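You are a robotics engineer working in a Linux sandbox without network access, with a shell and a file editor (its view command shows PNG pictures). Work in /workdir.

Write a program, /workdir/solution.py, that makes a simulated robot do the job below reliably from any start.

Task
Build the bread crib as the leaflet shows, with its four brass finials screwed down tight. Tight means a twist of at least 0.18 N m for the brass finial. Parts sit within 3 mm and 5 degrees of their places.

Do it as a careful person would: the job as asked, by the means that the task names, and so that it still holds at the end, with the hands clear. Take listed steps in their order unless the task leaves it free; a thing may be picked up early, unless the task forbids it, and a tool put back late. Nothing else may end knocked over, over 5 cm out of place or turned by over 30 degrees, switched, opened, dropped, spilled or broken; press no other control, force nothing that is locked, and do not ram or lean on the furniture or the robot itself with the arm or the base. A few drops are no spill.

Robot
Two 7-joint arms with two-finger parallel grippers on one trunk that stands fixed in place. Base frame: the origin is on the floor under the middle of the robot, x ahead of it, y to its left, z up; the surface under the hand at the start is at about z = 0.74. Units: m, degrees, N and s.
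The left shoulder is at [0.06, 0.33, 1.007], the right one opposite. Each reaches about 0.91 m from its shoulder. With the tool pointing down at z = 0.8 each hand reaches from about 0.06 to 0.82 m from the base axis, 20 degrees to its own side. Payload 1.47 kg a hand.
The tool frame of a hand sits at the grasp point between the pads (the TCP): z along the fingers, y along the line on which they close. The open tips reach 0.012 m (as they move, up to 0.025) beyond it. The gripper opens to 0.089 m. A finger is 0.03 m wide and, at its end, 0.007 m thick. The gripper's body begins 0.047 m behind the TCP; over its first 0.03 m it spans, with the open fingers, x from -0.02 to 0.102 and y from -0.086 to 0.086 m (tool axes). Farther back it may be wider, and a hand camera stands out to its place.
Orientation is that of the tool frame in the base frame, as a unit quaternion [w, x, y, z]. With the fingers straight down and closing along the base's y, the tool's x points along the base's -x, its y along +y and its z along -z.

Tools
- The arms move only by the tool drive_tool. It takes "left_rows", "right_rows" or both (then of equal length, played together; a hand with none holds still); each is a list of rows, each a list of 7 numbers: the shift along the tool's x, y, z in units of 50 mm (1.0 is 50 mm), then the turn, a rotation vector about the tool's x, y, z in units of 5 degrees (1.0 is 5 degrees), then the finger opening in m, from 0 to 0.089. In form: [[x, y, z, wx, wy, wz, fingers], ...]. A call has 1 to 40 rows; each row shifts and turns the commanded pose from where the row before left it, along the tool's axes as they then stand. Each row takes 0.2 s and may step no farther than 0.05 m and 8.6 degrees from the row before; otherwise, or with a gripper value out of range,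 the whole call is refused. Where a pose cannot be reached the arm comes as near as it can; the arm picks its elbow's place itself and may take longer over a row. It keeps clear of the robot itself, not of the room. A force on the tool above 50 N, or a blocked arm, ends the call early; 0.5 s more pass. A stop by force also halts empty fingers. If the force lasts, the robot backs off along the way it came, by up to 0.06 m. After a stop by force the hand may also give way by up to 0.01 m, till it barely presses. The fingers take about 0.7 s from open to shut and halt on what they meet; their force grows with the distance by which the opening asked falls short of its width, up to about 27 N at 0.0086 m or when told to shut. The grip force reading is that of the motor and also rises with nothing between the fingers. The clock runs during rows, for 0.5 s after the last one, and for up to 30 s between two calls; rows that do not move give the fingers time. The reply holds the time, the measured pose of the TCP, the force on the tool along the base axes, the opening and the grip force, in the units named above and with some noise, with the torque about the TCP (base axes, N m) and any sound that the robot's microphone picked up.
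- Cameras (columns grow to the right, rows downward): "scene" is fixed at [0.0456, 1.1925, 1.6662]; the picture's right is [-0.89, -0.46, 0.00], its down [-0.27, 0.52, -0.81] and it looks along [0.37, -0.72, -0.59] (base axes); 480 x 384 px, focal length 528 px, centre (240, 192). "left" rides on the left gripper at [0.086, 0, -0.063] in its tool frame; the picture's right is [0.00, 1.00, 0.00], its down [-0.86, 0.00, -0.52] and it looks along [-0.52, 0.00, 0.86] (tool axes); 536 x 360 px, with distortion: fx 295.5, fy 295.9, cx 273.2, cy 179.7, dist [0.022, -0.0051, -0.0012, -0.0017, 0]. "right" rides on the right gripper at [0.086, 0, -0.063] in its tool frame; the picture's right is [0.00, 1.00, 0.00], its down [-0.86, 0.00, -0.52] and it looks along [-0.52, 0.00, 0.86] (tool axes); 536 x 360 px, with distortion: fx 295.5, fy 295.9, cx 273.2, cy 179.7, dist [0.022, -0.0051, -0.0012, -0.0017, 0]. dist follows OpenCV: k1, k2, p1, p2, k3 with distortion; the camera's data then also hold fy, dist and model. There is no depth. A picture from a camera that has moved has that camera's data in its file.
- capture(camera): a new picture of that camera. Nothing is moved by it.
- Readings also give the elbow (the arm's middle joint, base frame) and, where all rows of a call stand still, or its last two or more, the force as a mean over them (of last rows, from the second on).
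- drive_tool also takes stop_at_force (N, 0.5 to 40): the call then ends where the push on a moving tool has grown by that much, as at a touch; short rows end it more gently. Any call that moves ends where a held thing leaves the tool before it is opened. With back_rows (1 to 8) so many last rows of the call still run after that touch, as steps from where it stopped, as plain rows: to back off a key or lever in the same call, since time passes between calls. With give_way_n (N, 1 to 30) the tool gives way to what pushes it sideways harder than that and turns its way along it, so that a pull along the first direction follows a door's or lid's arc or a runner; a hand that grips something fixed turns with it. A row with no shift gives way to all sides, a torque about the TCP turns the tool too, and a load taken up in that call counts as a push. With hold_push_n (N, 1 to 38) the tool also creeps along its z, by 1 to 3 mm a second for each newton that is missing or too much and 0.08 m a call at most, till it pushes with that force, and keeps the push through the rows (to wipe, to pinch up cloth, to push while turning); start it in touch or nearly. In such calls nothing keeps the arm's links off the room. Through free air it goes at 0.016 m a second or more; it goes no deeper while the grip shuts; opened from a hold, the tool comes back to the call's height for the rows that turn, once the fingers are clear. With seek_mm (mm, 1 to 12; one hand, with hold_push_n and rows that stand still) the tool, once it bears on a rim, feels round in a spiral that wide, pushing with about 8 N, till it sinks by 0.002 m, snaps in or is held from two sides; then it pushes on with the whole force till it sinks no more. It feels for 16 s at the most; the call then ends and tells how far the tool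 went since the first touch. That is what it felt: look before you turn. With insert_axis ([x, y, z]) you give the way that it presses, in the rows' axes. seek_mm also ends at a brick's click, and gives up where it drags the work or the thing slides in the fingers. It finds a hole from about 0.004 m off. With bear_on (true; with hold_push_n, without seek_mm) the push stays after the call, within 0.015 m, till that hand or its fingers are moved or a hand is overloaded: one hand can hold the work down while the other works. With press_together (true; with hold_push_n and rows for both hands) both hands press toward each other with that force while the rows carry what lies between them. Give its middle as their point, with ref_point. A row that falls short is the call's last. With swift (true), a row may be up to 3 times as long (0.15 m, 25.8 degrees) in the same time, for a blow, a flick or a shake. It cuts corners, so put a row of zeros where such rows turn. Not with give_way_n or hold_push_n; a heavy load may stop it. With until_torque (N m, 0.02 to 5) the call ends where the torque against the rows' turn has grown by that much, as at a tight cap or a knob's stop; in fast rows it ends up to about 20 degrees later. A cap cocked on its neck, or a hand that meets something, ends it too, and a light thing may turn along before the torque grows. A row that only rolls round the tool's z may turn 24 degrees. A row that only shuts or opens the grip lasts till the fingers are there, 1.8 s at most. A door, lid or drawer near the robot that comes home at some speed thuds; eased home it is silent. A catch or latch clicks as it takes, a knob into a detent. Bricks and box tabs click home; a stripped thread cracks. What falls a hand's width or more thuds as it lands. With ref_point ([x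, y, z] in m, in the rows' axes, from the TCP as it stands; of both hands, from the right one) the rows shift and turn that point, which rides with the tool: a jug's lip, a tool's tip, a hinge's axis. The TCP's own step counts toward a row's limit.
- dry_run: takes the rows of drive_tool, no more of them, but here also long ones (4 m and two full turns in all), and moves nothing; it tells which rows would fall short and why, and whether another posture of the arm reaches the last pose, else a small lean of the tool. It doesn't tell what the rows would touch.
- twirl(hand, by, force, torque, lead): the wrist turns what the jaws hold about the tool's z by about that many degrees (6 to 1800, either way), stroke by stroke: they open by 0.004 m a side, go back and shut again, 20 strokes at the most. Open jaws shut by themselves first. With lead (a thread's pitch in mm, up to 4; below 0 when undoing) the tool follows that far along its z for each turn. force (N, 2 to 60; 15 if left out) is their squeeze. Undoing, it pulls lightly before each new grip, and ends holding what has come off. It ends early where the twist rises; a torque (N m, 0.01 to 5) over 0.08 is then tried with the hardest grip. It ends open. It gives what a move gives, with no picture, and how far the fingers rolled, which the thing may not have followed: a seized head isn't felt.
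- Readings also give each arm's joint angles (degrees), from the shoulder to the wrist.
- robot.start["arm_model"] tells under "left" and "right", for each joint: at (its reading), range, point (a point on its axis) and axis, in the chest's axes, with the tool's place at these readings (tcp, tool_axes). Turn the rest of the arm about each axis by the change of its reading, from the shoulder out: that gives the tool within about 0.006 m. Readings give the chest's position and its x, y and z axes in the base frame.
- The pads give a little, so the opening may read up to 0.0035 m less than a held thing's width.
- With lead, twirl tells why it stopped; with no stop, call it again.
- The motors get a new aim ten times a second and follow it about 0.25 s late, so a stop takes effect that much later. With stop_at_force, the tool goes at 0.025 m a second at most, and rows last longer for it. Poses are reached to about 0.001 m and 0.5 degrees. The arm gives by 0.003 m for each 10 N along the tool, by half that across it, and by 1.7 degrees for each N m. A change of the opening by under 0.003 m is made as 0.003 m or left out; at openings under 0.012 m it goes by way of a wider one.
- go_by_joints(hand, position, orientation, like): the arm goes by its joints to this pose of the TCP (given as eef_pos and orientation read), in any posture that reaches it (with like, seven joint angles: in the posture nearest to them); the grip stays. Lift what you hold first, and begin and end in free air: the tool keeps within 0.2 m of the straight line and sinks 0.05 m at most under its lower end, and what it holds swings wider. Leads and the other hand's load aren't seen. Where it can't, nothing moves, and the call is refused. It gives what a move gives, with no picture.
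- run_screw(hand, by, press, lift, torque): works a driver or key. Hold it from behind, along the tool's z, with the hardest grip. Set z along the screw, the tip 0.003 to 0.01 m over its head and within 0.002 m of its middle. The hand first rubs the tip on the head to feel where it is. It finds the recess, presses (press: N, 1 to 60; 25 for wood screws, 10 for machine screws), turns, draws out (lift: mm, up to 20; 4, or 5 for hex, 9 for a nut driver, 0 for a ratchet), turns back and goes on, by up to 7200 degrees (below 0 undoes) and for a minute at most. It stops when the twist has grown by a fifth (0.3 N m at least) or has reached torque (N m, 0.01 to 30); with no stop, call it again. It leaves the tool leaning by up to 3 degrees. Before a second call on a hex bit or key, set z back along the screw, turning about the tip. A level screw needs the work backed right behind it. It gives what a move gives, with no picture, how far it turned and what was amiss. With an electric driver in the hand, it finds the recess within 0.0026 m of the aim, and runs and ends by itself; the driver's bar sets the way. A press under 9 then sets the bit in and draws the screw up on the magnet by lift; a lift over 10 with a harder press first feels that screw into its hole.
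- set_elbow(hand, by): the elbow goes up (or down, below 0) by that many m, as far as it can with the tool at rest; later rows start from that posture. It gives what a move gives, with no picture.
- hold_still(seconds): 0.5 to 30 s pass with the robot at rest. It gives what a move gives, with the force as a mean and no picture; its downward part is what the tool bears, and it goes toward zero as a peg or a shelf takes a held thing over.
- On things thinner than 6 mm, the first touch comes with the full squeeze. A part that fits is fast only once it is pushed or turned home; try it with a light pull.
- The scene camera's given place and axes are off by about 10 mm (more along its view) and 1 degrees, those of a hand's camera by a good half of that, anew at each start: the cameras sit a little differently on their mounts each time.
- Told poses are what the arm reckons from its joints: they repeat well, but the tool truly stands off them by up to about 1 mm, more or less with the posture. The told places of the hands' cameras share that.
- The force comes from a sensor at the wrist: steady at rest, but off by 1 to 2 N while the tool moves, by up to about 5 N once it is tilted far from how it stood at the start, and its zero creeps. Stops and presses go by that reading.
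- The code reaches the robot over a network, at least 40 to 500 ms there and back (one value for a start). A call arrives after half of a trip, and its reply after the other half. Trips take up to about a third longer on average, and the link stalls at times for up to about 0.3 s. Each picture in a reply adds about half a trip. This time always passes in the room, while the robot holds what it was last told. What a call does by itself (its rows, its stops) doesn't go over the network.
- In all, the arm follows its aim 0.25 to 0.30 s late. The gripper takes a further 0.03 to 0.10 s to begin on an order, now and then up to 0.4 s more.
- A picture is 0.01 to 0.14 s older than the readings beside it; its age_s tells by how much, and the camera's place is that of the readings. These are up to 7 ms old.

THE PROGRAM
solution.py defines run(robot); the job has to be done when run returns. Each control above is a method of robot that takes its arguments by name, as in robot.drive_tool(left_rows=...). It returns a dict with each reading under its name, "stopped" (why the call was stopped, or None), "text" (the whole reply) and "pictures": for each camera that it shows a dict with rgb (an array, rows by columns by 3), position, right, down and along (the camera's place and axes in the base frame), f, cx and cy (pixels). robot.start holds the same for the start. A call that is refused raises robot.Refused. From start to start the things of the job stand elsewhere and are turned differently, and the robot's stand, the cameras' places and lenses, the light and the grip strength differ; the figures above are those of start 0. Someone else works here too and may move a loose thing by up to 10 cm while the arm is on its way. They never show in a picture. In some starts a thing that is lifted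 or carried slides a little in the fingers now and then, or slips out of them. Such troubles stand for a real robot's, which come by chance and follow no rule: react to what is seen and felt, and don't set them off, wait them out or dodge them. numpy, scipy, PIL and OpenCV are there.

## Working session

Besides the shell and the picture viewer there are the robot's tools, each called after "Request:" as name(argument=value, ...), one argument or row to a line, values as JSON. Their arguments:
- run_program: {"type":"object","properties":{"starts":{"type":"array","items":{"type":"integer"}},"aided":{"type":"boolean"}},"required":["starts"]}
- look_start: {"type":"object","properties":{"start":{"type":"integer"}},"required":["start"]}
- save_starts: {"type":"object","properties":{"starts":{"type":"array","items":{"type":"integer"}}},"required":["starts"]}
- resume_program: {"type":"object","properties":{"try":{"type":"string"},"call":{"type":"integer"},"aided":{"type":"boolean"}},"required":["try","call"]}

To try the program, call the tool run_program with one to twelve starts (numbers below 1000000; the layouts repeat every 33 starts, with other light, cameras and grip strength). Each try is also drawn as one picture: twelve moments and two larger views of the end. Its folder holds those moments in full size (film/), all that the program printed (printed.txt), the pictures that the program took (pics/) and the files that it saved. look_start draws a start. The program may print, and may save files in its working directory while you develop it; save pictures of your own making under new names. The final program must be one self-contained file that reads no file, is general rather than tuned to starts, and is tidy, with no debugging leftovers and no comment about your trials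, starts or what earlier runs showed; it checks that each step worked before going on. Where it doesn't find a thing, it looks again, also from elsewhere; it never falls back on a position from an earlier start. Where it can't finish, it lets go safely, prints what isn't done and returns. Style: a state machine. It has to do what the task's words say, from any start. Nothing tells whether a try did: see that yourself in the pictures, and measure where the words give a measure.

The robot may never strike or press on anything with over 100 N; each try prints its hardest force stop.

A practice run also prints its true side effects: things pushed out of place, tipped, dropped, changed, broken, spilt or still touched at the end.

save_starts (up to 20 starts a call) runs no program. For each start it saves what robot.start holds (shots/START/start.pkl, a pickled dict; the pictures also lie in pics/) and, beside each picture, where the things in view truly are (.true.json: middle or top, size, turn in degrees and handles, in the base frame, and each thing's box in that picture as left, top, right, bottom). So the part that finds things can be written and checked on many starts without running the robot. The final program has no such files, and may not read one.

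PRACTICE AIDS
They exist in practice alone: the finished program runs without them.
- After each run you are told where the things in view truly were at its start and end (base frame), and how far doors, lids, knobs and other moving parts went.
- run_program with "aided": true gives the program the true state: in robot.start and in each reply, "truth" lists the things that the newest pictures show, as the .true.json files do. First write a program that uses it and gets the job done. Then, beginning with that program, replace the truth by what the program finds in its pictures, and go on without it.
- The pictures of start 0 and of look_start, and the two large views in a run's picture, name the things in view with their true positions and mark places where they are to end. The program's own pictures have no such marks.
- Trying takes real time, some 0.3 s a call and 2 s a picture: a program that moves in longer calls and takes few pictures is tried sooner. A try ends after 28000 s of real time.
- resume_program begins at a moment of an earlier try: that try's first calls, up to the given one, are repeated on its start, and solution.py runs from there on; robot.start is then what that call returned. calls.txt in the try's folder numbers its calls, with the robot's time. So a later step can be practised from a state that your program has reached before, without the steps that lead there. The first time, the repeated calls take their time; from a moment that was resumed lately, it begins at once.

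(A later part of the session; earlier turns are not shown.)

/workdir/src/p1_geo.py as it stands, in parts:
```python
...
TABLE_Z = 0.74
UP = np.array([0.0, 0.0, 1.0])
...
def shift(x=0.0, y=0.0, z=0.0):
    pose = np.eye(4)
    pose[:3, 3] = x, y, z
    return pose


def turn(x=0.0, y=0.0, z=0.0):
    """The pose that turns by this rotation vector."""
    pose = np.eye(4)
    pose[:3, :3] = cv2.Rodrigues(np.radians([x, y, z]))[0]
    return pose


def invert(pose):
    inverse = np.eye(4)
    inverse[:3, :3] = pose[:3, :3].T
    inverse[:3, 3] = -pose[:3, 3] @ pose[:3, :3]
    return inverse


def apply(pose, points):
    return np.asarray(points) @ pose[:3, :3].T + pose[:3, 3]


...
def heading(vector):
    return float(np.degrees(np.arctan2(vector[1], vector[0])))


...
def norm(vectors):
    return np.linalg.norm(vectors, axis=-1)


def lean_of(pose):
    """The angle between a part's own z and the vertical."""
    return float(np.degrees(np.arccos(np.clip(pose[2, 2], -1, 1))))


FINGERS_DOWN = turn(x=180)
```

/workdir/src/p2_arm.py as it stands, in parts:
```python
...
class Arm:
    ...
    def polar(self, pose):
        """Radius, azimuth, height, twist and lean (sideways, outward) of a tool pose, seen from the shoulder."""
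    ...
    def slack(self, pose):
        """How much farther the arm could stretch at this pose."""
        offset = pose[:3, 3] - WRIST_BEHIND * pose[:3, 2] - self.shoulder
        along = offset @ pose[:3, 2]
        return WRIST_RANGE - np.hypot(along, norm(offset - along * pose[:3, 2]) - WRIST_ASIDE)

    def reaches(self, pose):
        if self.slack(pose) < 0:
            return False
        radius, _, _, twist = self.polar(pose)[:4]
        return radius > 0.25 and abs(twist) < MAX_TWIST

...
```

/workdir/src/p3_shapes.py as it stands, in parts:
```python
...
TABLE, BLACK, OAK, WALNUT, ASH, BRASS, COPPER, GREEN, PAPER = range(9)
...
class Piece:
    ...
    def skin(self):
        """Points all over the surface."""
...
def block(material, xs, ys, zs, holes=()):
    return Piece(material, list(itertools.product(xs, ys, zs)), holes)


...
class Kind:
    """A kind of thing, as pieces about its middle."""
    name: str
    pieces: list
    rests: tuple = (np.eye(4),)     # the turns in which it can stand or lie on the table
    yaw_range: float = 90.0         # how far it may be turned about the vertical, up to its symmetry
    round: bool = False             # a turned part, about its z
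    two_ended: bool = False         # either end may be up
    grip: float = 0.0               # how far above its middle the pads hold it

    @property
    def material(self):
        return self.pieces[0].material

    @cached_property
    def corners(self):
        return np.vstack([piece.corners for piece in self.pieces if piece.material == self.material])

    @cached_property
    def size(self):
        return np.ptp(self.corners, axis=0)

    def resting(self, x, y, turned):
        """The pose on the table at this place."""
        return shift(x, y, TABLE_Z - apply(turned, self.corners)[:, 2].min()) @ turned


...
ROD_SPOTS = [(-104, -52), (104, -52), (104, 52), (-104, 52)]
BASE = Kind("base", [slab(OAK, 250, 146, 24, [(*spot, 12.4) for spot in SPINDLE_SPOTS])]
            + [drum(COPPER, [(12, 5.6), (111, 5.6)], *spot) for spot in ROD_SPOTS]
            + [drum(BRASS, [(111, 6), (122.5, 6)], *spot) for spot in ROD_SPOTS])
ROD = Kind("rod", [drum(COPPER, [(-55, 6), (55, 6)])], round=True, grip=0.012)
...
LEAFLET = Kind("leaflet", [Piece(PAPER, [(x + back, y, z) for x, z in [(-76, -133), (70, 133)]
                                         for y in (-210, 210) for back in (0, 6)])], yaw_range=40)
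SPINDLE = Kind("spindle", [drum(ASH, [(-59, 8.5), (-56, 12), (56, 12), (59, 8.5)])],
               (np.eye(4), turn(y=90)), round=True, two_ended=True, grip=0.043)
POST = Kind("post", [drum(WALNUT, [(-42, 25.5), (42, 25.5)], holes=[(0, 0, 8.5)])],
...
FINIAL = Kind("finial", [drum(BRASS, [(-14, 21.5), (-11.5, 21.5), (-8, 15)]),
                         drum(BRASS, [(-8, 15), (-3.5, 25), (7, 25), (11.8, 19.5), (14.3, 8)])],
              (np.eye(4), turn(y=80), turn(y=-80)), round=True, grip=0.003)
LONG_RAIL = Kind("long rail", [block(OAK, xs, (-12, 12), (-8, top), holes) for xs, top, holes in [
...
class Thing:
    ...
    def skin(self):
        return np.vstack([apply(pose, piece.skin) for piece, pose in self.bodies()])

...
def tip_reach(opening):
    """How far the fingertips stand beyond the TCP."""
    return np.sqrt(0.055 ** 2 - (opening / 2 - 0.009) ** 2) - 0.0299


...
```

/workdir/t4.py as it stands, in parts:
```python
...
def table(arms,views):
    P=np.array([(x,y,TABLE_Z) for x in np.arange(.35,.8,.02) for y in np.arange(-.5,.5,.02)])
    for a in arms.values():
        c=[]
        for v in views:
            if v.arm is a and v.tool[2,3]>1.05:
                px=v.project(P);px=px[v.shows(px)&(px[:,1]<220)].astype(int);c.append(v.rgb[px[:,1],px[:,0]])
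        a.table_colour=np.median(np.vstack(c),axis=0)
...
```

```bash
cd /workdir && python3 - <<'E'
s=open('/workdir/src/p3_shapes.py').read()
s=s.replace("""    rests: tuple = (np.eye(4),) ""","""    bulk: int = None                # how many of the pieces make up its footprint, if not all
    rests: tuple = (np.eye(4),) """)
s=s.replace("for piece in self.pieces if piece.material == self.material])","for piece in self.pieces[:self.bulk]])")
s=s.replace("(122.5, 6)], *spot) for spot in ROD_SPOTS])","(122.5, 6)], *spot) for spot in ROD_SPOTS], bulk=1)")
s=s.replace("""for back in (0, 6)])], yaw_range=40)""","""for back in (0, 6)]),
                           block(PAPER, (-74, 114), (-210, 210), (-133, -129))], bulk=1, yaw_range=40)""")
s=s.replace("               (np.eye(4), turn(y=90)), round","               rests=(np.eye(4), turn(y=90)), round").replace("            (np.eye(4), turn(y=90)), round","            rests=(np.eye(4), turn(y=90)), round").replace("              (np.eye(4), turn(y=80)","              rests=(np.eye(4), turn(y=80)")
open('/workdir/src/p3_shapes.py','w').write(s)
E
python3 t9.py 2>&1 | cut -c1-50 | paste - - -
cat > src/p5_plan.py <<'E'
# ---------------------------------------------------------------- planning

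PAD = 0.013                 # the point between the pads that is put on a part, beyond the TCP
TRAVEL_Z = 0.905            # on the way, nothing that the arm carries hangs lower
STROKE_START = 145.0        # the twist at which a screwing stroke begins
PITCHES = (0, 10, -10, 20, -20, 30, -30, 38, 45, -45)
YAWS = [turn(z=yaw) for yaw in range(0, 360, 10)]


def hand_boxes(opening):
    """Boxes round one half of the hand, as (from x, to x, from y, to y, to z). They run on backward without end."""
    gap, tip = opening / 2, tip_reach(opening)
    return np.array([(-0.013, 0.013, gap, gap + 0.007, tip), (-0.016, 0.016, gap, gap + 0.012, tip - 0.011),
                     (-0.018, 0.018, gap, gap + 0.030, -0.020), (-0.020, 0.020, gap, max(0.064, gap + 0.042), -0.035),
                     (-0.035, 0.035, 0, 0.056, -0.047), (0.0, 0.118, 0, 0.024, -0.050),
                     (-0.060, 0.0, 0, 0.040, -0.078), (-0.065, 0.065, 0, 0.065, -0.135)])


def heights_over_table(tool, opening):
    """How high the lowest corner of each of the hand's boxes is."""
    boxes, (across, along, ahead) = hand_boxes(opening), tool[2, :3]
    return tool[2, 3] - TABLE_Z + (across * boxes[:, :2]).min(axis=1) - abs(along) * boxes[:, 3] + ahead * boxes[:, 4]


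def clearance(tool, opening, points):
    """The gap between the hand and the nearest of these points, up to 0.02."""
    x, y, z = apply(invert(tool), points).T
    near = (x > -0.085) & (x < 0.14) & (np.abs(y) < 0.11) & (z < 0.045)
    x, y, z = x[near, None], np.abs(y[near, None]), z[near, None]
    x0, x1, y0, y1, z1 = hand_boxes(opening).T
    gaps = np.maximum.reduce([x0 - x, x - x1, y0 - y, y - y1, z - z1])
    return min(gaps.min(initial=0.02), heights_over_table(tool, opening)[4:].min() - 0.006)


def tilt_of(tool):
    return 180 - lean_of(tool)


@dataclass(eq=False)
class Move:
    """A pose of the hand at a part, with the opening that has room there, and how awkward it is."""
    cost: float
    arm: Arm
    tool: np.ndarray
    opening: float
    hold: np.ndarray                # the part's pose in the tool's frame
    goal: tuple = None              # the host and the seat that the part is put in


def rate(arm, tool, width, points):
    """The cost of a pose and the best opening for it, or None if it is out of reach or has no room."""
    if tilt_of(tool) > 50 or not arm.reaches(tool) or not arm.reaches(shift(z=0.03) @ tool):
        return None
    options = []
    for spare in (0.020, 0.009):
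        room = clearance(tool, width + spare, points)
        if room > 0.0015 and heights_over_table(tool, width + spare).min() > -0.0001:
            options.append((3 * max(0, 1 - room / 0.009) ** 2 + max(0, 1 - room / 0.02), width + spare))
            if room > 0.006:
                break
    if not options:
        return None
    cost, opening = min(options)
    return cost + tilt_of(tool) / 15 + max(0, 1 - arm.slack(tool) / 0.01) / 2, opening


def width_of(kind):
    return kind.size[1]


def grasps(part):
    """The ways to take a part, in groups that leave it held alike: (cost, hold, [(cost, tool pose), ...])."""
    kind, middle = part.kind, part.pose[:3, 3]
    upright = kind.round and abs(part.pose[2, 2]) > 0.8
    if upright:
        frames = [(0, [shift(*middle + kind.grip * UP) @ yaw for yaw in YAWS])]
    else:
        frame = shift(*middle + min(kind.grip, 0.007) * UP) @ turn(z=heading(part.pose[:3, 2 if kind.round else 0]))
        length = kind.size[2 if kind.round else 0]
        frames = [(abs(offset) * (0 if kind.round else 50), [frame @ shift(offset) @ turn(z=yaw)])
                  for offset in (0, 0.026, -0.026, 0.052, -0.052, 0.078, -0.078) if abs(offset) < 0.36 * length
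                  for yaw in (0, 180)]
    for (cost, group), pitch in itertools.product(frames, PITCHES):
        rolls = (0,) if kind.round or abs(pitch) > 20 else (0, 6, -6, 12, -12, 17, -17, 22, -22)
        tools = [(abs(roll) / 8, on_part(frame @ turn(x=roll) @ turn(y=pitch), width_of(kind), roll))
                 for frame in group for roll in rolls]
        yield cost + abs(pitch) / 30, invert(tools[0][1]) @ part.pose, tools


def on_part(frame, width, roll):
    """The tool pose with the pads at this frame, drawn back where the fingertips would meet the table."""
    tool = frame @ FINGERS_DOWN @ shift(z=-PAD)
    lack = 0.0025 - heights_over_table(tool, width + 0.009)[:2].min()
    return tool @ shift(z=min(0, lack / tool[2, 2])) if not roll else tool @ shift(z=(lack - 0.002) / tool[2, 2])


def picks(arms, part, points):
    """The best pose of each arm for each way to hold this part, cheapest first."""
    moves = []
    for (cost, hold, tools), arm in itertools.product(grasps(part), arms):
        options = []
        for extra, tool in tools:
            if rated := rate(arm, tool, width_of(part.kind), points):
                twist = arm.polar(tool)[3]
                options.append(Move(cost + extra + rated[0] + (twist / 250) ** 2, arm, tool, rated[1], hold))
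        moves += sorted(options, key=lambda move: move.cost)[:1]
    return sorted(moves, key=lambda move: move.cost)


def alike(kind, pose):
    """The poses in which a part sits as well as in this one."""
    turns = YAWS if kind.round else [np.eye(4), turn(z=180)]
    return [pose @ yaw @ flip for yaw in turns for flip in [np.eye(4), turn(x=180)][:1 + kind.two_ended]]


def put(arm, hold, goals, points):
    """The best pose of this arm to put what it holds in one of these (host, seat), or None."""
    options = []
    for host, seat in goals:
        place, in_crib = host.pose @ seat.pose, host.kind is BASE
        for pose in alike(seat.kind, place):
            tool = pose @ invert(hold)
            if tool[2, 2] > 0 or not arm.reaches(shift(z=seat.entry + 0.012) @ tool):
                continue
            if in_crib and seat.kind is FINIAL and (tilt_of(tool) > 3 or arm.polar(tool)[3] < STROKE_START - 12):
                continue
            if rated := rate(arm, tool, width_of(seat.kind), points):
                outward = (place - host.pose)[:3, 3]
                blindness = 0.3 * (1 - tool[:2, 0] @ outward[:2] / max(norm(outward[:2]), 1e-9)) * in_crib
                options.append(Move(rated[0] + blindness + (arm.polar(tool)[3] / 250) ** 2 - 0.3 * place[0, 3],
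                                    arm, tool, rated[1], hold, (host, seat)))
    return min(options, key=lambda move: move.cost, default=None)


def direct_plan(arms, part, goals, points):
    """The cheapest (pick, put) that brings a part to one of the goals in one go, or None."""
    best, lowest = None, np.inf
    for pick in picks(arms, part, np.vstack([points, part.skin()])):
        if pick.cost > lowest - 0.3:
            break
        if (move := put(pick.arm, pick.hold, goals, points)) and pick.cost + move.cost < lowest:
            best, lowest = (pick, move), pick.cost + move.cost
    return best
E
```

```text
0 base 0.95 leaf 1 (0, 0.89) [(0, 0.15)] rack 1 (0	1 base 0.92 leaf 1 (0, 0.75) [(0, 0.0)] rack 1 (0,	2 base 0.92 leaf 1 (0, 0.68) [(0, 0.18)] rack 1 (0
3 base 0.87 leaf 1 (0, 0.65) [(0, -0.0)] rack 1 (0	4 base 0.94 leaf 1 (0, 0.74) [(0, -0.0)] rack 1 (0	5 base 0.91 leaf 1 (0, 0.72) [(0, 0.23)] rack 1 (0
6 base 0.9 leaf 1 (0, 0.84) [(0, -0.0)] rack 1 (0,	7 base 0.94 leaf 1 (0, 0.85) [(0, 0.22)] rack 1 (0	8 base 0.95 leaf 1 (0, 0.93) [(0, 0.0)] rack 1 (0,
9 base 0.93 leaf 1 (0, 0.81) [(0, 0.0)] rack 1 (0,	10 base 0.95 leaf 1 (0, 0.73) [(0, 0.13)] rack 1 (	11 base 0.92 leaf 1 (0, 0.92) [(0, -0.0)] rack 1 (
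```

```bash
cd /workdir && grep -h -i "twirl\|rose\|rolled" runs/01[1-6]*/printed.txt | cut -c1-330 | sort | uniq | head -12; grep -h "stopped in row" runs/0*/printed.txt | sed 's/.*stopped in row [0-9]* //' | cut -c1-200 | sort | uniq -c | sort -rn | head
```

```text
723.1 [0.3386, 0.1113, 0.8932] [0.2, 0.0, -0.3] [0.0, 0.05, 0.01] 8.1 0.0388 55 the twist at the wrist rose to the torque asked for [('fingers rolled', 47.0), ('strokes', 2)] [(0.878, -50.0)]
732.6 [0.3382, 0.1105, 0.8925] [-0.1, 0.0, -0.3] [0.01, -0.01, 0.01] 128.4 0.0388 32  [('fingers rolled', 120.0), ('strokes', 2)] [(0.878, -51.0)]
737.5 0.8925 [0.1, 0.0, -0.5] 0.0 -96.3 0.0388 54 the twist at the wrist rose to the torque asked for [('fingers rolled', 31.0), ('strokes', 2)] [(0.878, -32.0)] [-180.0, -158.0, 60.0, 107.0]
twirl
twirl  r 657.3 [0.3397 0.11   0.9047] e [ 0.5 -0.3 -2.3] [  -0.2    1.  -160.6] F [0.4, 0.2, 0.0] T [-0.02, 0.07, 0.01] w 0.0388 0.0 ['fingers rolled: 1060.0', 'strokes: 7']
twirl  r 709.2 [0.3392 0.1108 0.8949] e [ 0.3  0.5 -0.6] [ 0.3 -0.1  0.3] F [0.5, -0.2, -0.3] T [0.03, 0.09, 0.01] w 0.0388 0.2 ['fingers rolled: 360.0', 'strokes: 4']
twirl  r 714.8 [0.3392 0.1093 0.903 ] e [-0.5 -0.7 -1.7] [  1.1  -1.7 179.7] F [-0.1, 0.1, -0.2] T [-0.01, 0.01, 0.0] w 0.0393 0.1 ['fingers rolled: 720.0', 'strokes: 6']
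twirl  r 838.8 [0.5474 0.1128 0.9093] e [0.3 0.4 0.7] [   0.     0.9 -160.7] F [0.0, -0.3, -0.4] T [0.04, 0.01, 0.0] w 0.0388 0.1 ['stops so far: 1, the hardest at 50 N', 'fingers rolled: 1060.0', 'strokes: 7']
twirl  r 886.4 [0.5467 0.112  0.9076] e [-0.7 -0.8 -1.7] [-0.1 -0.2 -0.5] F [-0.3, -0.4, -0.5] T [0.05, -0.04, 0.0] w 0.0388 0.1 ['stops so far: 1, the hardest at 50 N', 'fingers rolled: 720.0', 'strokes: 5']
     17 (right hand): the force on the tool changed by as much as was asked; the commanded pose now lies on the row's line, as far along as the tool got"]
      8 (left hand): the force on the tool changed by as much as was asked; the commanded pose now lies on the row's line, as far along as the tool got"]
      2 (right hand): the torque grew by the amount [] []
      1 (right hand): the torque grew by the amount asked; the commanded pose is now the measured one']
      1 (right hand): the torque grew by the amount asked; the commanded pose is now the measured one []
      1 (right hand): the torque grew by the amount [] [(0.878, -48.0)]
      1 (right hand): the torque grew by the amoun [] []
      1 (right hand): the held thing left the tool; the commanded pose is now the measured one
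      1 (left hand): the held thing left the tool; the commanded pose is now the measured one']
```

```bash
cd /workdir && wc -l src/* && cat src/p1_geo.py src/p2_arm.py
```

```text
   27 src/dev.py
   65 src/p1_geo.py
  126 src/p2_arm.py
  183 src/p3_shapes.py
  241 src/p4_view.py
  143 src/p5_plan.py
  785 total
"""Builds the bread crib: spindles, posts, long rails, short rails, finials.

Lengths are in metres and angles in degrees. A pose is a 4 x 4 matrix in the base frame.
"""
import itertools
from dataclasses import dataclass, field
from functools import cached_property

import cv2
import numpy as np
from scipy.spatial import ConvexHull
from scipy.spatial.transform import Rotation

TABLE_Z = 0.74
UP = np.array([0.0, 0.0, 1.0])


# ---------------------------------------------------------------- poses

def shift(x=0.0, y=0.0, z=0.0):
    pose = np.eye(4)
    pose[:3, 3] = x, y, z
    return pose


def turn(x=0.0, y=0.0, z=0.0):
    """The pose that turns by this rotation vector."""
    pose = np.eye(4)
    pose[:3, :3] = cv2.Rodrigues(np.radians([x, y, z]))[0]
    return pose


def invert(pose):
    inverse = np.eye(4)
    inverse[:3, :3] = pose[:3, :3].T
    inverse[:3, 3] = -pose[:3, 3] @ pose[:3, :3]
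    return inverse


def apply(pose, points):
    return np.asarray(points) @ pose[:3, :3].T + pose[:3, 3]


def rotation_of(pose):
    return Rotation.from_matrix(pose[:3, :3]).as_rotvec(degrees=True)


def heading(vector):
    return float(np.degrees(np.arctan2(vector[1], vector[0])))


def wrap(angle, period=360.0):
    return (angle + period / 2) % period - period / 2


def norm(vectors):
    return np.linalg.norm(vectors, axis=-1)


def lean_of(pose):
    """The angle between a part's own z and the vertical."""
    return float(np.degrees(np.arccos(np.clip(pose[2, 2], -1, 1))))


FINGERS_DOWN = turn(x=180)


# ---------------------------------------------------------------- arms

OPEN = 0.089
ROW_SHIFT, ROW_TURN = 0.05, 5.0
WRIST_BEHIND, WRIST_ASIDE, WRIST_RANGE = 0.247, 0.076, 0.642
MAX_TWIST = 152.0


class Arm:
    """One arm. It keeps track of the commanded pose, to which all rows refer."""

    def __init__(self, robot, side):
        self.robot, self.side, self.reply = robot, side, robot.start
        model = robot.start["arm_model"][side]
        self.shoulder = np.add(robot.start["chest position"], model["point"][0])
        self.outward = np.sign(self.shoulder[1])
        self.roll_sign = np.sign(model["axis"][6][2])
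        self.aim = self.pose
        self.opening = OPEN
        self.camera_error = np.zeros(6)

    def reading(self, name):
        return self.reply[f"{self.side}_{name}"]

    @property
    def pose(self):
        w, x, y, z = self.reading("orientation")
        pose = shift(*self.reading("eef_pos"))
        pose[:3, :3] = Rotation.from_quat([x, y, z, w]).as_matrix()
        return pose

    @property
    def width(self):
        return self.reading("grip_width")

    def polar(self, pose):
        """Radius, azimuth, height, twist and lean (sideways, outward) of a tool pose, seen from the shoulder."""
        offset = pose[:3, 3] - self.shoulder
        azimuth = heading(offset)
        local = turn(z=-azimuth) @ pose
        along = local[:3, 2]
        tilt = np.degrees(np.arctan2(norm(along[:2]), -along[2]))
        outward, sideways = tilt * along[:2] / max(norm(along[:2]), 1e-9)
        twist = heading((turn(-sideways, outward) @ local)[:3, 0])
        return np.array([norm(offset[:2]), azimuth, pose[2, 3], twist, sideways, outward])

    def at(self, radius, azimuth, height, twist=0.0, sideways=0.0, outward=0.0):
        """The tool pose with these polar coordinates. With no twist the camera is on the far side."""
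        return (shift(*self.shoulder[:2], height) @ turn(z=azimuth) @ shift(radius)
                @ turn(sideways, -outward) @ turn(z=twist) @ FINGERS_DOWN)

    def slack(self, pose):
        """How much farther the arm could stretch at this pose."""
        offset = pose[:3, 3] - WRIST_BEHIND * pose[:3, 2] - self.shoulder
        along = offset @ pose[:3, 2]
        return WRIST_RANGE - np.hypot(along, norm(offset - along * pose[:3, 2]) - WRIST_ASIDE)

    def reaches(self, pose):
        if self.slack(pose) < 0:
            return False
        radius, _, _, twist = self.polar(pose)[:4]
        return radius > 0.25 and abs(twist) < MAX_TWIST

    def drawn_in(self, polar):
        """The pose of these polar coordinates, brought as far toward the shoulder as the reach demands."""
        polar = np.array(polar)
        while (slack := self.slack(self.at(*polar))) < -1e-4 and polar[0] > 0.3:
            polar[0] += slack
        return self.at(*polar)

    def drive(self, poses, **options):
        """Plays one row a pose. Returns why it was stopped, or None."""
        for first in range(0, len(poses), 40):
            rows = []
            for pose in poses[first:first + 40]:
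                step = invert(self.aim) @ pose
                rows.append([*map(float, step[:3, 3] / ROW_SHIFT), *map(float, rotation_of(step) / ROW_TURN),
                             float(self.opening)])
                self.aim = pose
            self.reply = self.robot.drive_tool(**{f"{self.side}_rows": rows}, **options)
            if self.reply["stopped"]:
                self.aim = self.pose
                return self.reply["stopped"]
        return None

    def swing(self, *targets):
        """Goes through the targets in free air, on arcs about the shoulder, and comes to rest."""
        here = self.polar(self.aim)
        here[3] += 360 * round((self.roll_sign * self.reading("joint angles")[6] - here[3]) / 360)
        poses = []
        for target in targets:
            change = self.polar(target) - here
            way = norm([change[0], np.radians(change[1]) * (here[0] + max(change[0], 0)), change[2]])
            angle = abs(change[1] + change[3]) + norm(change[4:]) + 0.3 * abs(change[1])
            count = int(np.ceil(max(way / 0.035, angle / 7.5, 1e-3)))
            poses += [self.drawn_in(here + change * (k + 1) / count) for k in range(count)]
            here = here + change
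        stopped = self.drive(poses + 2 * poses[-1:])
        if not stopped:
            self.correct_aim()
        return stopped

    def correct_aim(self):
        """At rest in free air the tool stands at the commanded pose, which keeps the reckoning from drifting."""
        error = invert(self.aim) @ self.pose
        share = 1.0 if norm(error[:3, 3]) > 0.0015 or norm(rotation_of(error)) > 0.8 else 0.25
        self.aim = self.aim @ shift(*share * error[:3, 3]) @ turn(*share * rotation_of(error))

    def slide(self, way, step=0.02, force=None):
        """Moves straight by a vector; with a force, only till a touch. Returns why it was stopped, or None."""
        start, way = self.aim, np.asarray(way, float)
        count = int(np.ceil(max(norm(way) / step, 1e-3)))
        poses = [shift(*way * (k + 1) / count) @ start for k in range(count)]
        stopped = self.drive(poses + poses[-1:], **({"stop_at_force": force} if force else {}))
        if stopped and "row's line" in stopped:
            self.aim = shift(*way * ((self.pose - start)[:3, 3] @ way) / (way @ way)) @ start
        return stopped

    def set_fingers(self, opening):
        self.opening = opening
        self.drive([self.aim])

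    def look(self):
        return View(self, self.robot.capture(camera=self.side)["pictures"][self.side])
```

```bash
cd /workdir && cat src/p3_shapes.py
```

```text
# ---------------------------------------------------------------- shapes

TABLE, BLACK, OAK, WALNUT, ASH, BRASS, COPPER, GREEN, PAPER = range(9)
RING = np.array([(np.cos(angle), np.sin(angle), 0) for angle in np.radians(np.arange(7.5, 360, 15))])


class Piece:
    """A convex body of one material, with points strewn along its edges and round its holes.

    It is given in mm. A hole is (x, y, diameter) and shows as a dark disc in the top and the bottom face.
    """

    def __init__(self, material, corners, holes=()):
        self.material, self.corners = material, np.array(corners) / 1000
        low, high = self.corners.min(axis=0), self.corners.max(axis=0)
        self.box = np.array(list(itertools.product(*zip(low, high))))
        hull = ConvexHull(self.corners)
        self.planes, self.triangles = np.unique(hull.equations.round(6), axis=0), self.corners[hull.simplices]
        samples = []
        for face, others in enumerate(hull.neighbors):
            for k, other in enumerate(others):
                one, two = hull.equations[[face, other], :3]
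                if face < other and one @ two < 0.9999:
                    start, end = np.delete(self.triangles[face], k, axis=0)
                    count = int(np.ceil(norm(end - start) / 0.004))
                    samples += [(start + (end - start) * (n + 0.5) / count, end - start, one, two)
                                for n in range(count)]
        edge_count = len(samples)
        for (x, y, diameter), (z, face) in itertools.product(holes, [(high[2], UP), (low[2], -UP)]):
            samples += [((x / 1000, y / 1000, z) + diameter / 2000 * out, np.cross(UP, out), face, -out)
                        for out in RING[::2]]
        self.points, self.tangents, self.one, self.two = np.array(samples).transpose(1, 0, 2)
        self.rims = np.arange(len(samples)) >= edge_count

    @cached_property
    def skin(self):
        """Points all over the surface."""
        points = []
        for triangle in self.triangles:
            count = int(norm(triangle - np.roll(triangle, 1, axis=0)).max() / 0.005) + 1
            shares = [(i, j, count - i - j) for i in range(count + 1) for j in range(count + 1 - i)]
            points.append(np.array(shares) @ triangle / count)
        points = np.vstack(points)
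        return points[np.unique(np.round(points / 0.004), axis=0, return_index=True)[1]]

    def contour(self, eye):
        """The points on the outline as seen from the eye, the outward normals there, and which are on holes."""
        rays = (self.points - eye) / norm(self.points - eye)[:, None]
        one, two = np.sum(self.one * rays, axis=1), np.sum(self.two * rays, axis=1)
        on = np.where(self.rims, one < -0.4, one * two < 0)
        normals = np.cross(rays[on], self.tangents[on])
        outward = np.where(self.rims[:, None], self.two, self.one + self.two)[on]
        return self.points[on], normals * np.sign(np.sum(normals * outward, axis=1))[:, None], self.rims[on]

    def entry(self, eye, rays):
        """How far each ray runs till it enters the body."""
        closing = rays @ self.planes[:, :3].T
        runs = -(self.planes[:, :3] @ eye + self.planes[:, 3]) / np.where(closing == 0, 1e-12, closing)
        enter, leave = np.where(closing < 0, runs, 0).max(axis=1), np.where(closing >= 0, runs, np.inf).min(axis=1)
        return np.where(enter < leave, enter, np.inf)


def block(material, xs, ys, zs, holes=()):
    return Piece(material, list(itertools.product(xs, ys, zs)), holes)


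def slab(material, length, width, height, holes=()):
    """A block about its middle, with bevelled top edges."""
    return Piece(material, [(x * (length / 2 - inset), y * (width / 2 - inset), z) for x in (-1, 1) for y in (-1, 1)
                            for inset, z in [(0, -height / 2), (0, height / 2 - 3), (3, height / 2)]], holes)


def drum(material, rings, x=0.0, y=0.0, holes=()):
    """A turned body from (height, diameter) pairs."""
    return Piece(material, np.vstack([(x, y, z) + diameter / 2 * RING for z, diameter in rings]), holes)


@dataclass(eq=False)
class Kind:
    """A kind of thing, as pieces about its middle."""
    name: str
    pieces: list
    bulk: int = None                # how many of the pieces make up its footprint, if not all
    rests: tuple = (np.eye(4),)     # the turns in which it can stand or lie on the table
    yaw_range: float = 90.0         # how far it may be turned about the vertical, up to its symmetry
    round: bool = False             # a turned part, about its z
    two_ended: bool = False         # either end may be up
    grip: float = 0.0               # how far above its middle the pads hold it

    @property
    def material(self):
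        return self.pieces[0].material

    @cached_property
    def corners(self):
        return np.vstack([piece.corners for piece in self.pieces[:self.bulk]])

    @cached_property
    def size(self):
        return np.ptp(self.corners, axis=0)

    def resting(self, x, y, turned):
        """The pose on the table at this place."""
        return shift(x, y, TABLE_Z - apply(turned, self.corners)[:, 2].min()) @ turned


SPINDLE_SPOTS = [(-52, -52), (0, -52), (52, -52), (104, 0), (52, 52), (0, 52), (-52, 52), (-104, 0)]
ROD_SPOTS = [(-104, -52), (104, -52), (104, 52), (-104, 52)]

BASE = Kind("base", [slab(OAK, 250, 146, 24, [(*spot, 12.4) for spot in SPINDLE_SPOTS])]
            + [drum(COPPER, [(12, 5.6), (111, 5.6)], *spot) for spot in ROD_SPOTS]
            + [drum(BRASS, [(111, 6), (122.5, 6)], *spot) for spot in ROD_SPOTS], bulk=1)
ROD = Kind("rod", [drum(COPPER, [(-55, 6), (55, 6)])], round=True, grip=0.012)
RACK = Kind("rack", [slab(GREEN, 172, 84, 30)])
LEAFLET = Kind("leaflet", [Piece(PAPER, [(x + back, y, z) for x, z in [(-76, -133), (70, 133)]
                                         for y in (-210, 210) for back in (0, 6)]),
                           block(PAPER, (-74, 114), (-210, 210), (-133, -129))], bulk=1, yaw_range=40)
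SPINDLE = Kind("spindle", [drum(ASH, [(-59, 8.5), (-56, 12), (56, 12), (59, 8.5)])],
               rests=(np.eye(4), turn(y=90)), round=True, two_ended=True, grip=0.043)
POST = Kind("post", [drum(WALNUT, [(-42, 25.5), (42, 25.5)], holes=[(0, 0, 8.5)])],
            rests=(np.eye(4), turn(y=90)), round=True, two_ended=True, grip=0.031)
FINIAL = Kind("finial", [drum(BRASS, [(-14, 21.5), (-11.5, 21.5), (-8, 15)]),
                         drum(BRASS, [(-8, 15), (-3.5, 25), (7, 25), (11.8, 19.5), (14.3, 8)])],
              rests=(np.eye(4), turn(y=80), turn(y=-80)), round=True, grip=0.003)
LONG_RAIL = Kind("long rail", [block(OAK, xs, (-12, 12), (-8, top), holes) for xs, top, holes in [
    ((-128, -117), 8, []), ((-117, -91.3), 0, [(-104, 0, 6.7)]),
    ((-91.3, 91.3), 8, [(x, 0, 12.2) for x in (-52, 0, 52)]),
    ((91.3, 117), 0, [(104, 0, 6.7)]), ((117, 128), 8, [])]], grip=0.007)
SHORT_RAIL = Kind("short rail", [block(OAK, xs, (-12, 12), (bottom, 8), holes) for xs, bottom, holes in [
    ((-76, -65), -8, []), ((-65, -39.3), 0, [(-52, 0, 6.7)]), ((-39.3, 39.3), -8, [(0, 0, 12.2)]),
    ((39.3, 65), 0, [(52, 0, 6.7)]), ((65, 76), -8, [])]], grip=0.007)
FINGER = Kind("finger", [Piece(BLACK, [(side * x, y, z) for side in (-1, 1) for x, y, z in [
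    (12, 0, 1), (12, 7, 1), (16.5, 0, -11), (16.5, 8, -11), (17, 0, -70), (17, 18, -70)]])])


@dataclass(eq=False)
class Seat:
    """A place for a part in its host's frame. The part first meets the host when it is the entry above it."""
    kind: Kind
    pose: np.ndarray
    entry: float = 0.0
    filled: bool = False


def crib_seats():
    """The seats in the leaflet's order."""
    return ([Seat(SPINDLE, shift(x / 1000, y / 1000, 0.052), 0.019) for x, y in SPINDLE_SPOTS]
            + [Seat(POST, shift(x / 1000, y / 1000, 0.054), 0.111) for x, y in ROD_SPOTS]
            + [Seat(LONG_RAIL, shift(0, y, 0.104), 0.027) for y in (-0.052, 0.052)]
            + [Seat(SHORT_RAIL, shift(x, 0, 0.104) @ turn(z=90), 0.019) for x in (-0.104, 0.104)]
            + [Seat(FINIAL, shift(x / 1000, y / 1000, 0.126), 0.011) for x, y in ROD_SPOTS])


def rack_seats():
    return [Seat(SPINDLE, shift(x, y, 0.049), 0.025) for x in (-0.069, -0.023, 0.023, 0.069) for y in (-0.026, 0.026)]


@dataclass(eq=False)
class Thing:
    """A thing in its pose, with its seats."""
    kind: Kind
    pose: np.ndarray
    seats: list = field(default_factory=list)

    def bodies(self):
        members = [(self.kind, self.pose)] + [(seat.kind, self.pose @ seat.pose) for seat in self.seats if seat.filled]
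        return [(piece, pose) for kind, pose in members for piece in kind.pieces]

    def skin(self):
        return np.vstack([apply(pose, piece.skin) for piece, pose in self.bodies()])

    def overlaps(self, other):
        return any(np.all(np.abs(apply(invert(one.pose), two.pose[:3, 3])) < one.kind.size / 2)
                   for one, two in [(self, other), (other, self)])


def tip_reach(opening):
    """How far the fingertips stand beyond the TCP."""
    return np.sqrt(0.055 ** 2 - (opening / 2 - 0.009) ** 2) - 0.0299


def fingers(tool, opening):
    return [Thing(FINGER, tool @ turn(z=angle) @ shift(0, opening / 2, tip_reach(opening))) for angle in (0, 180)]
```

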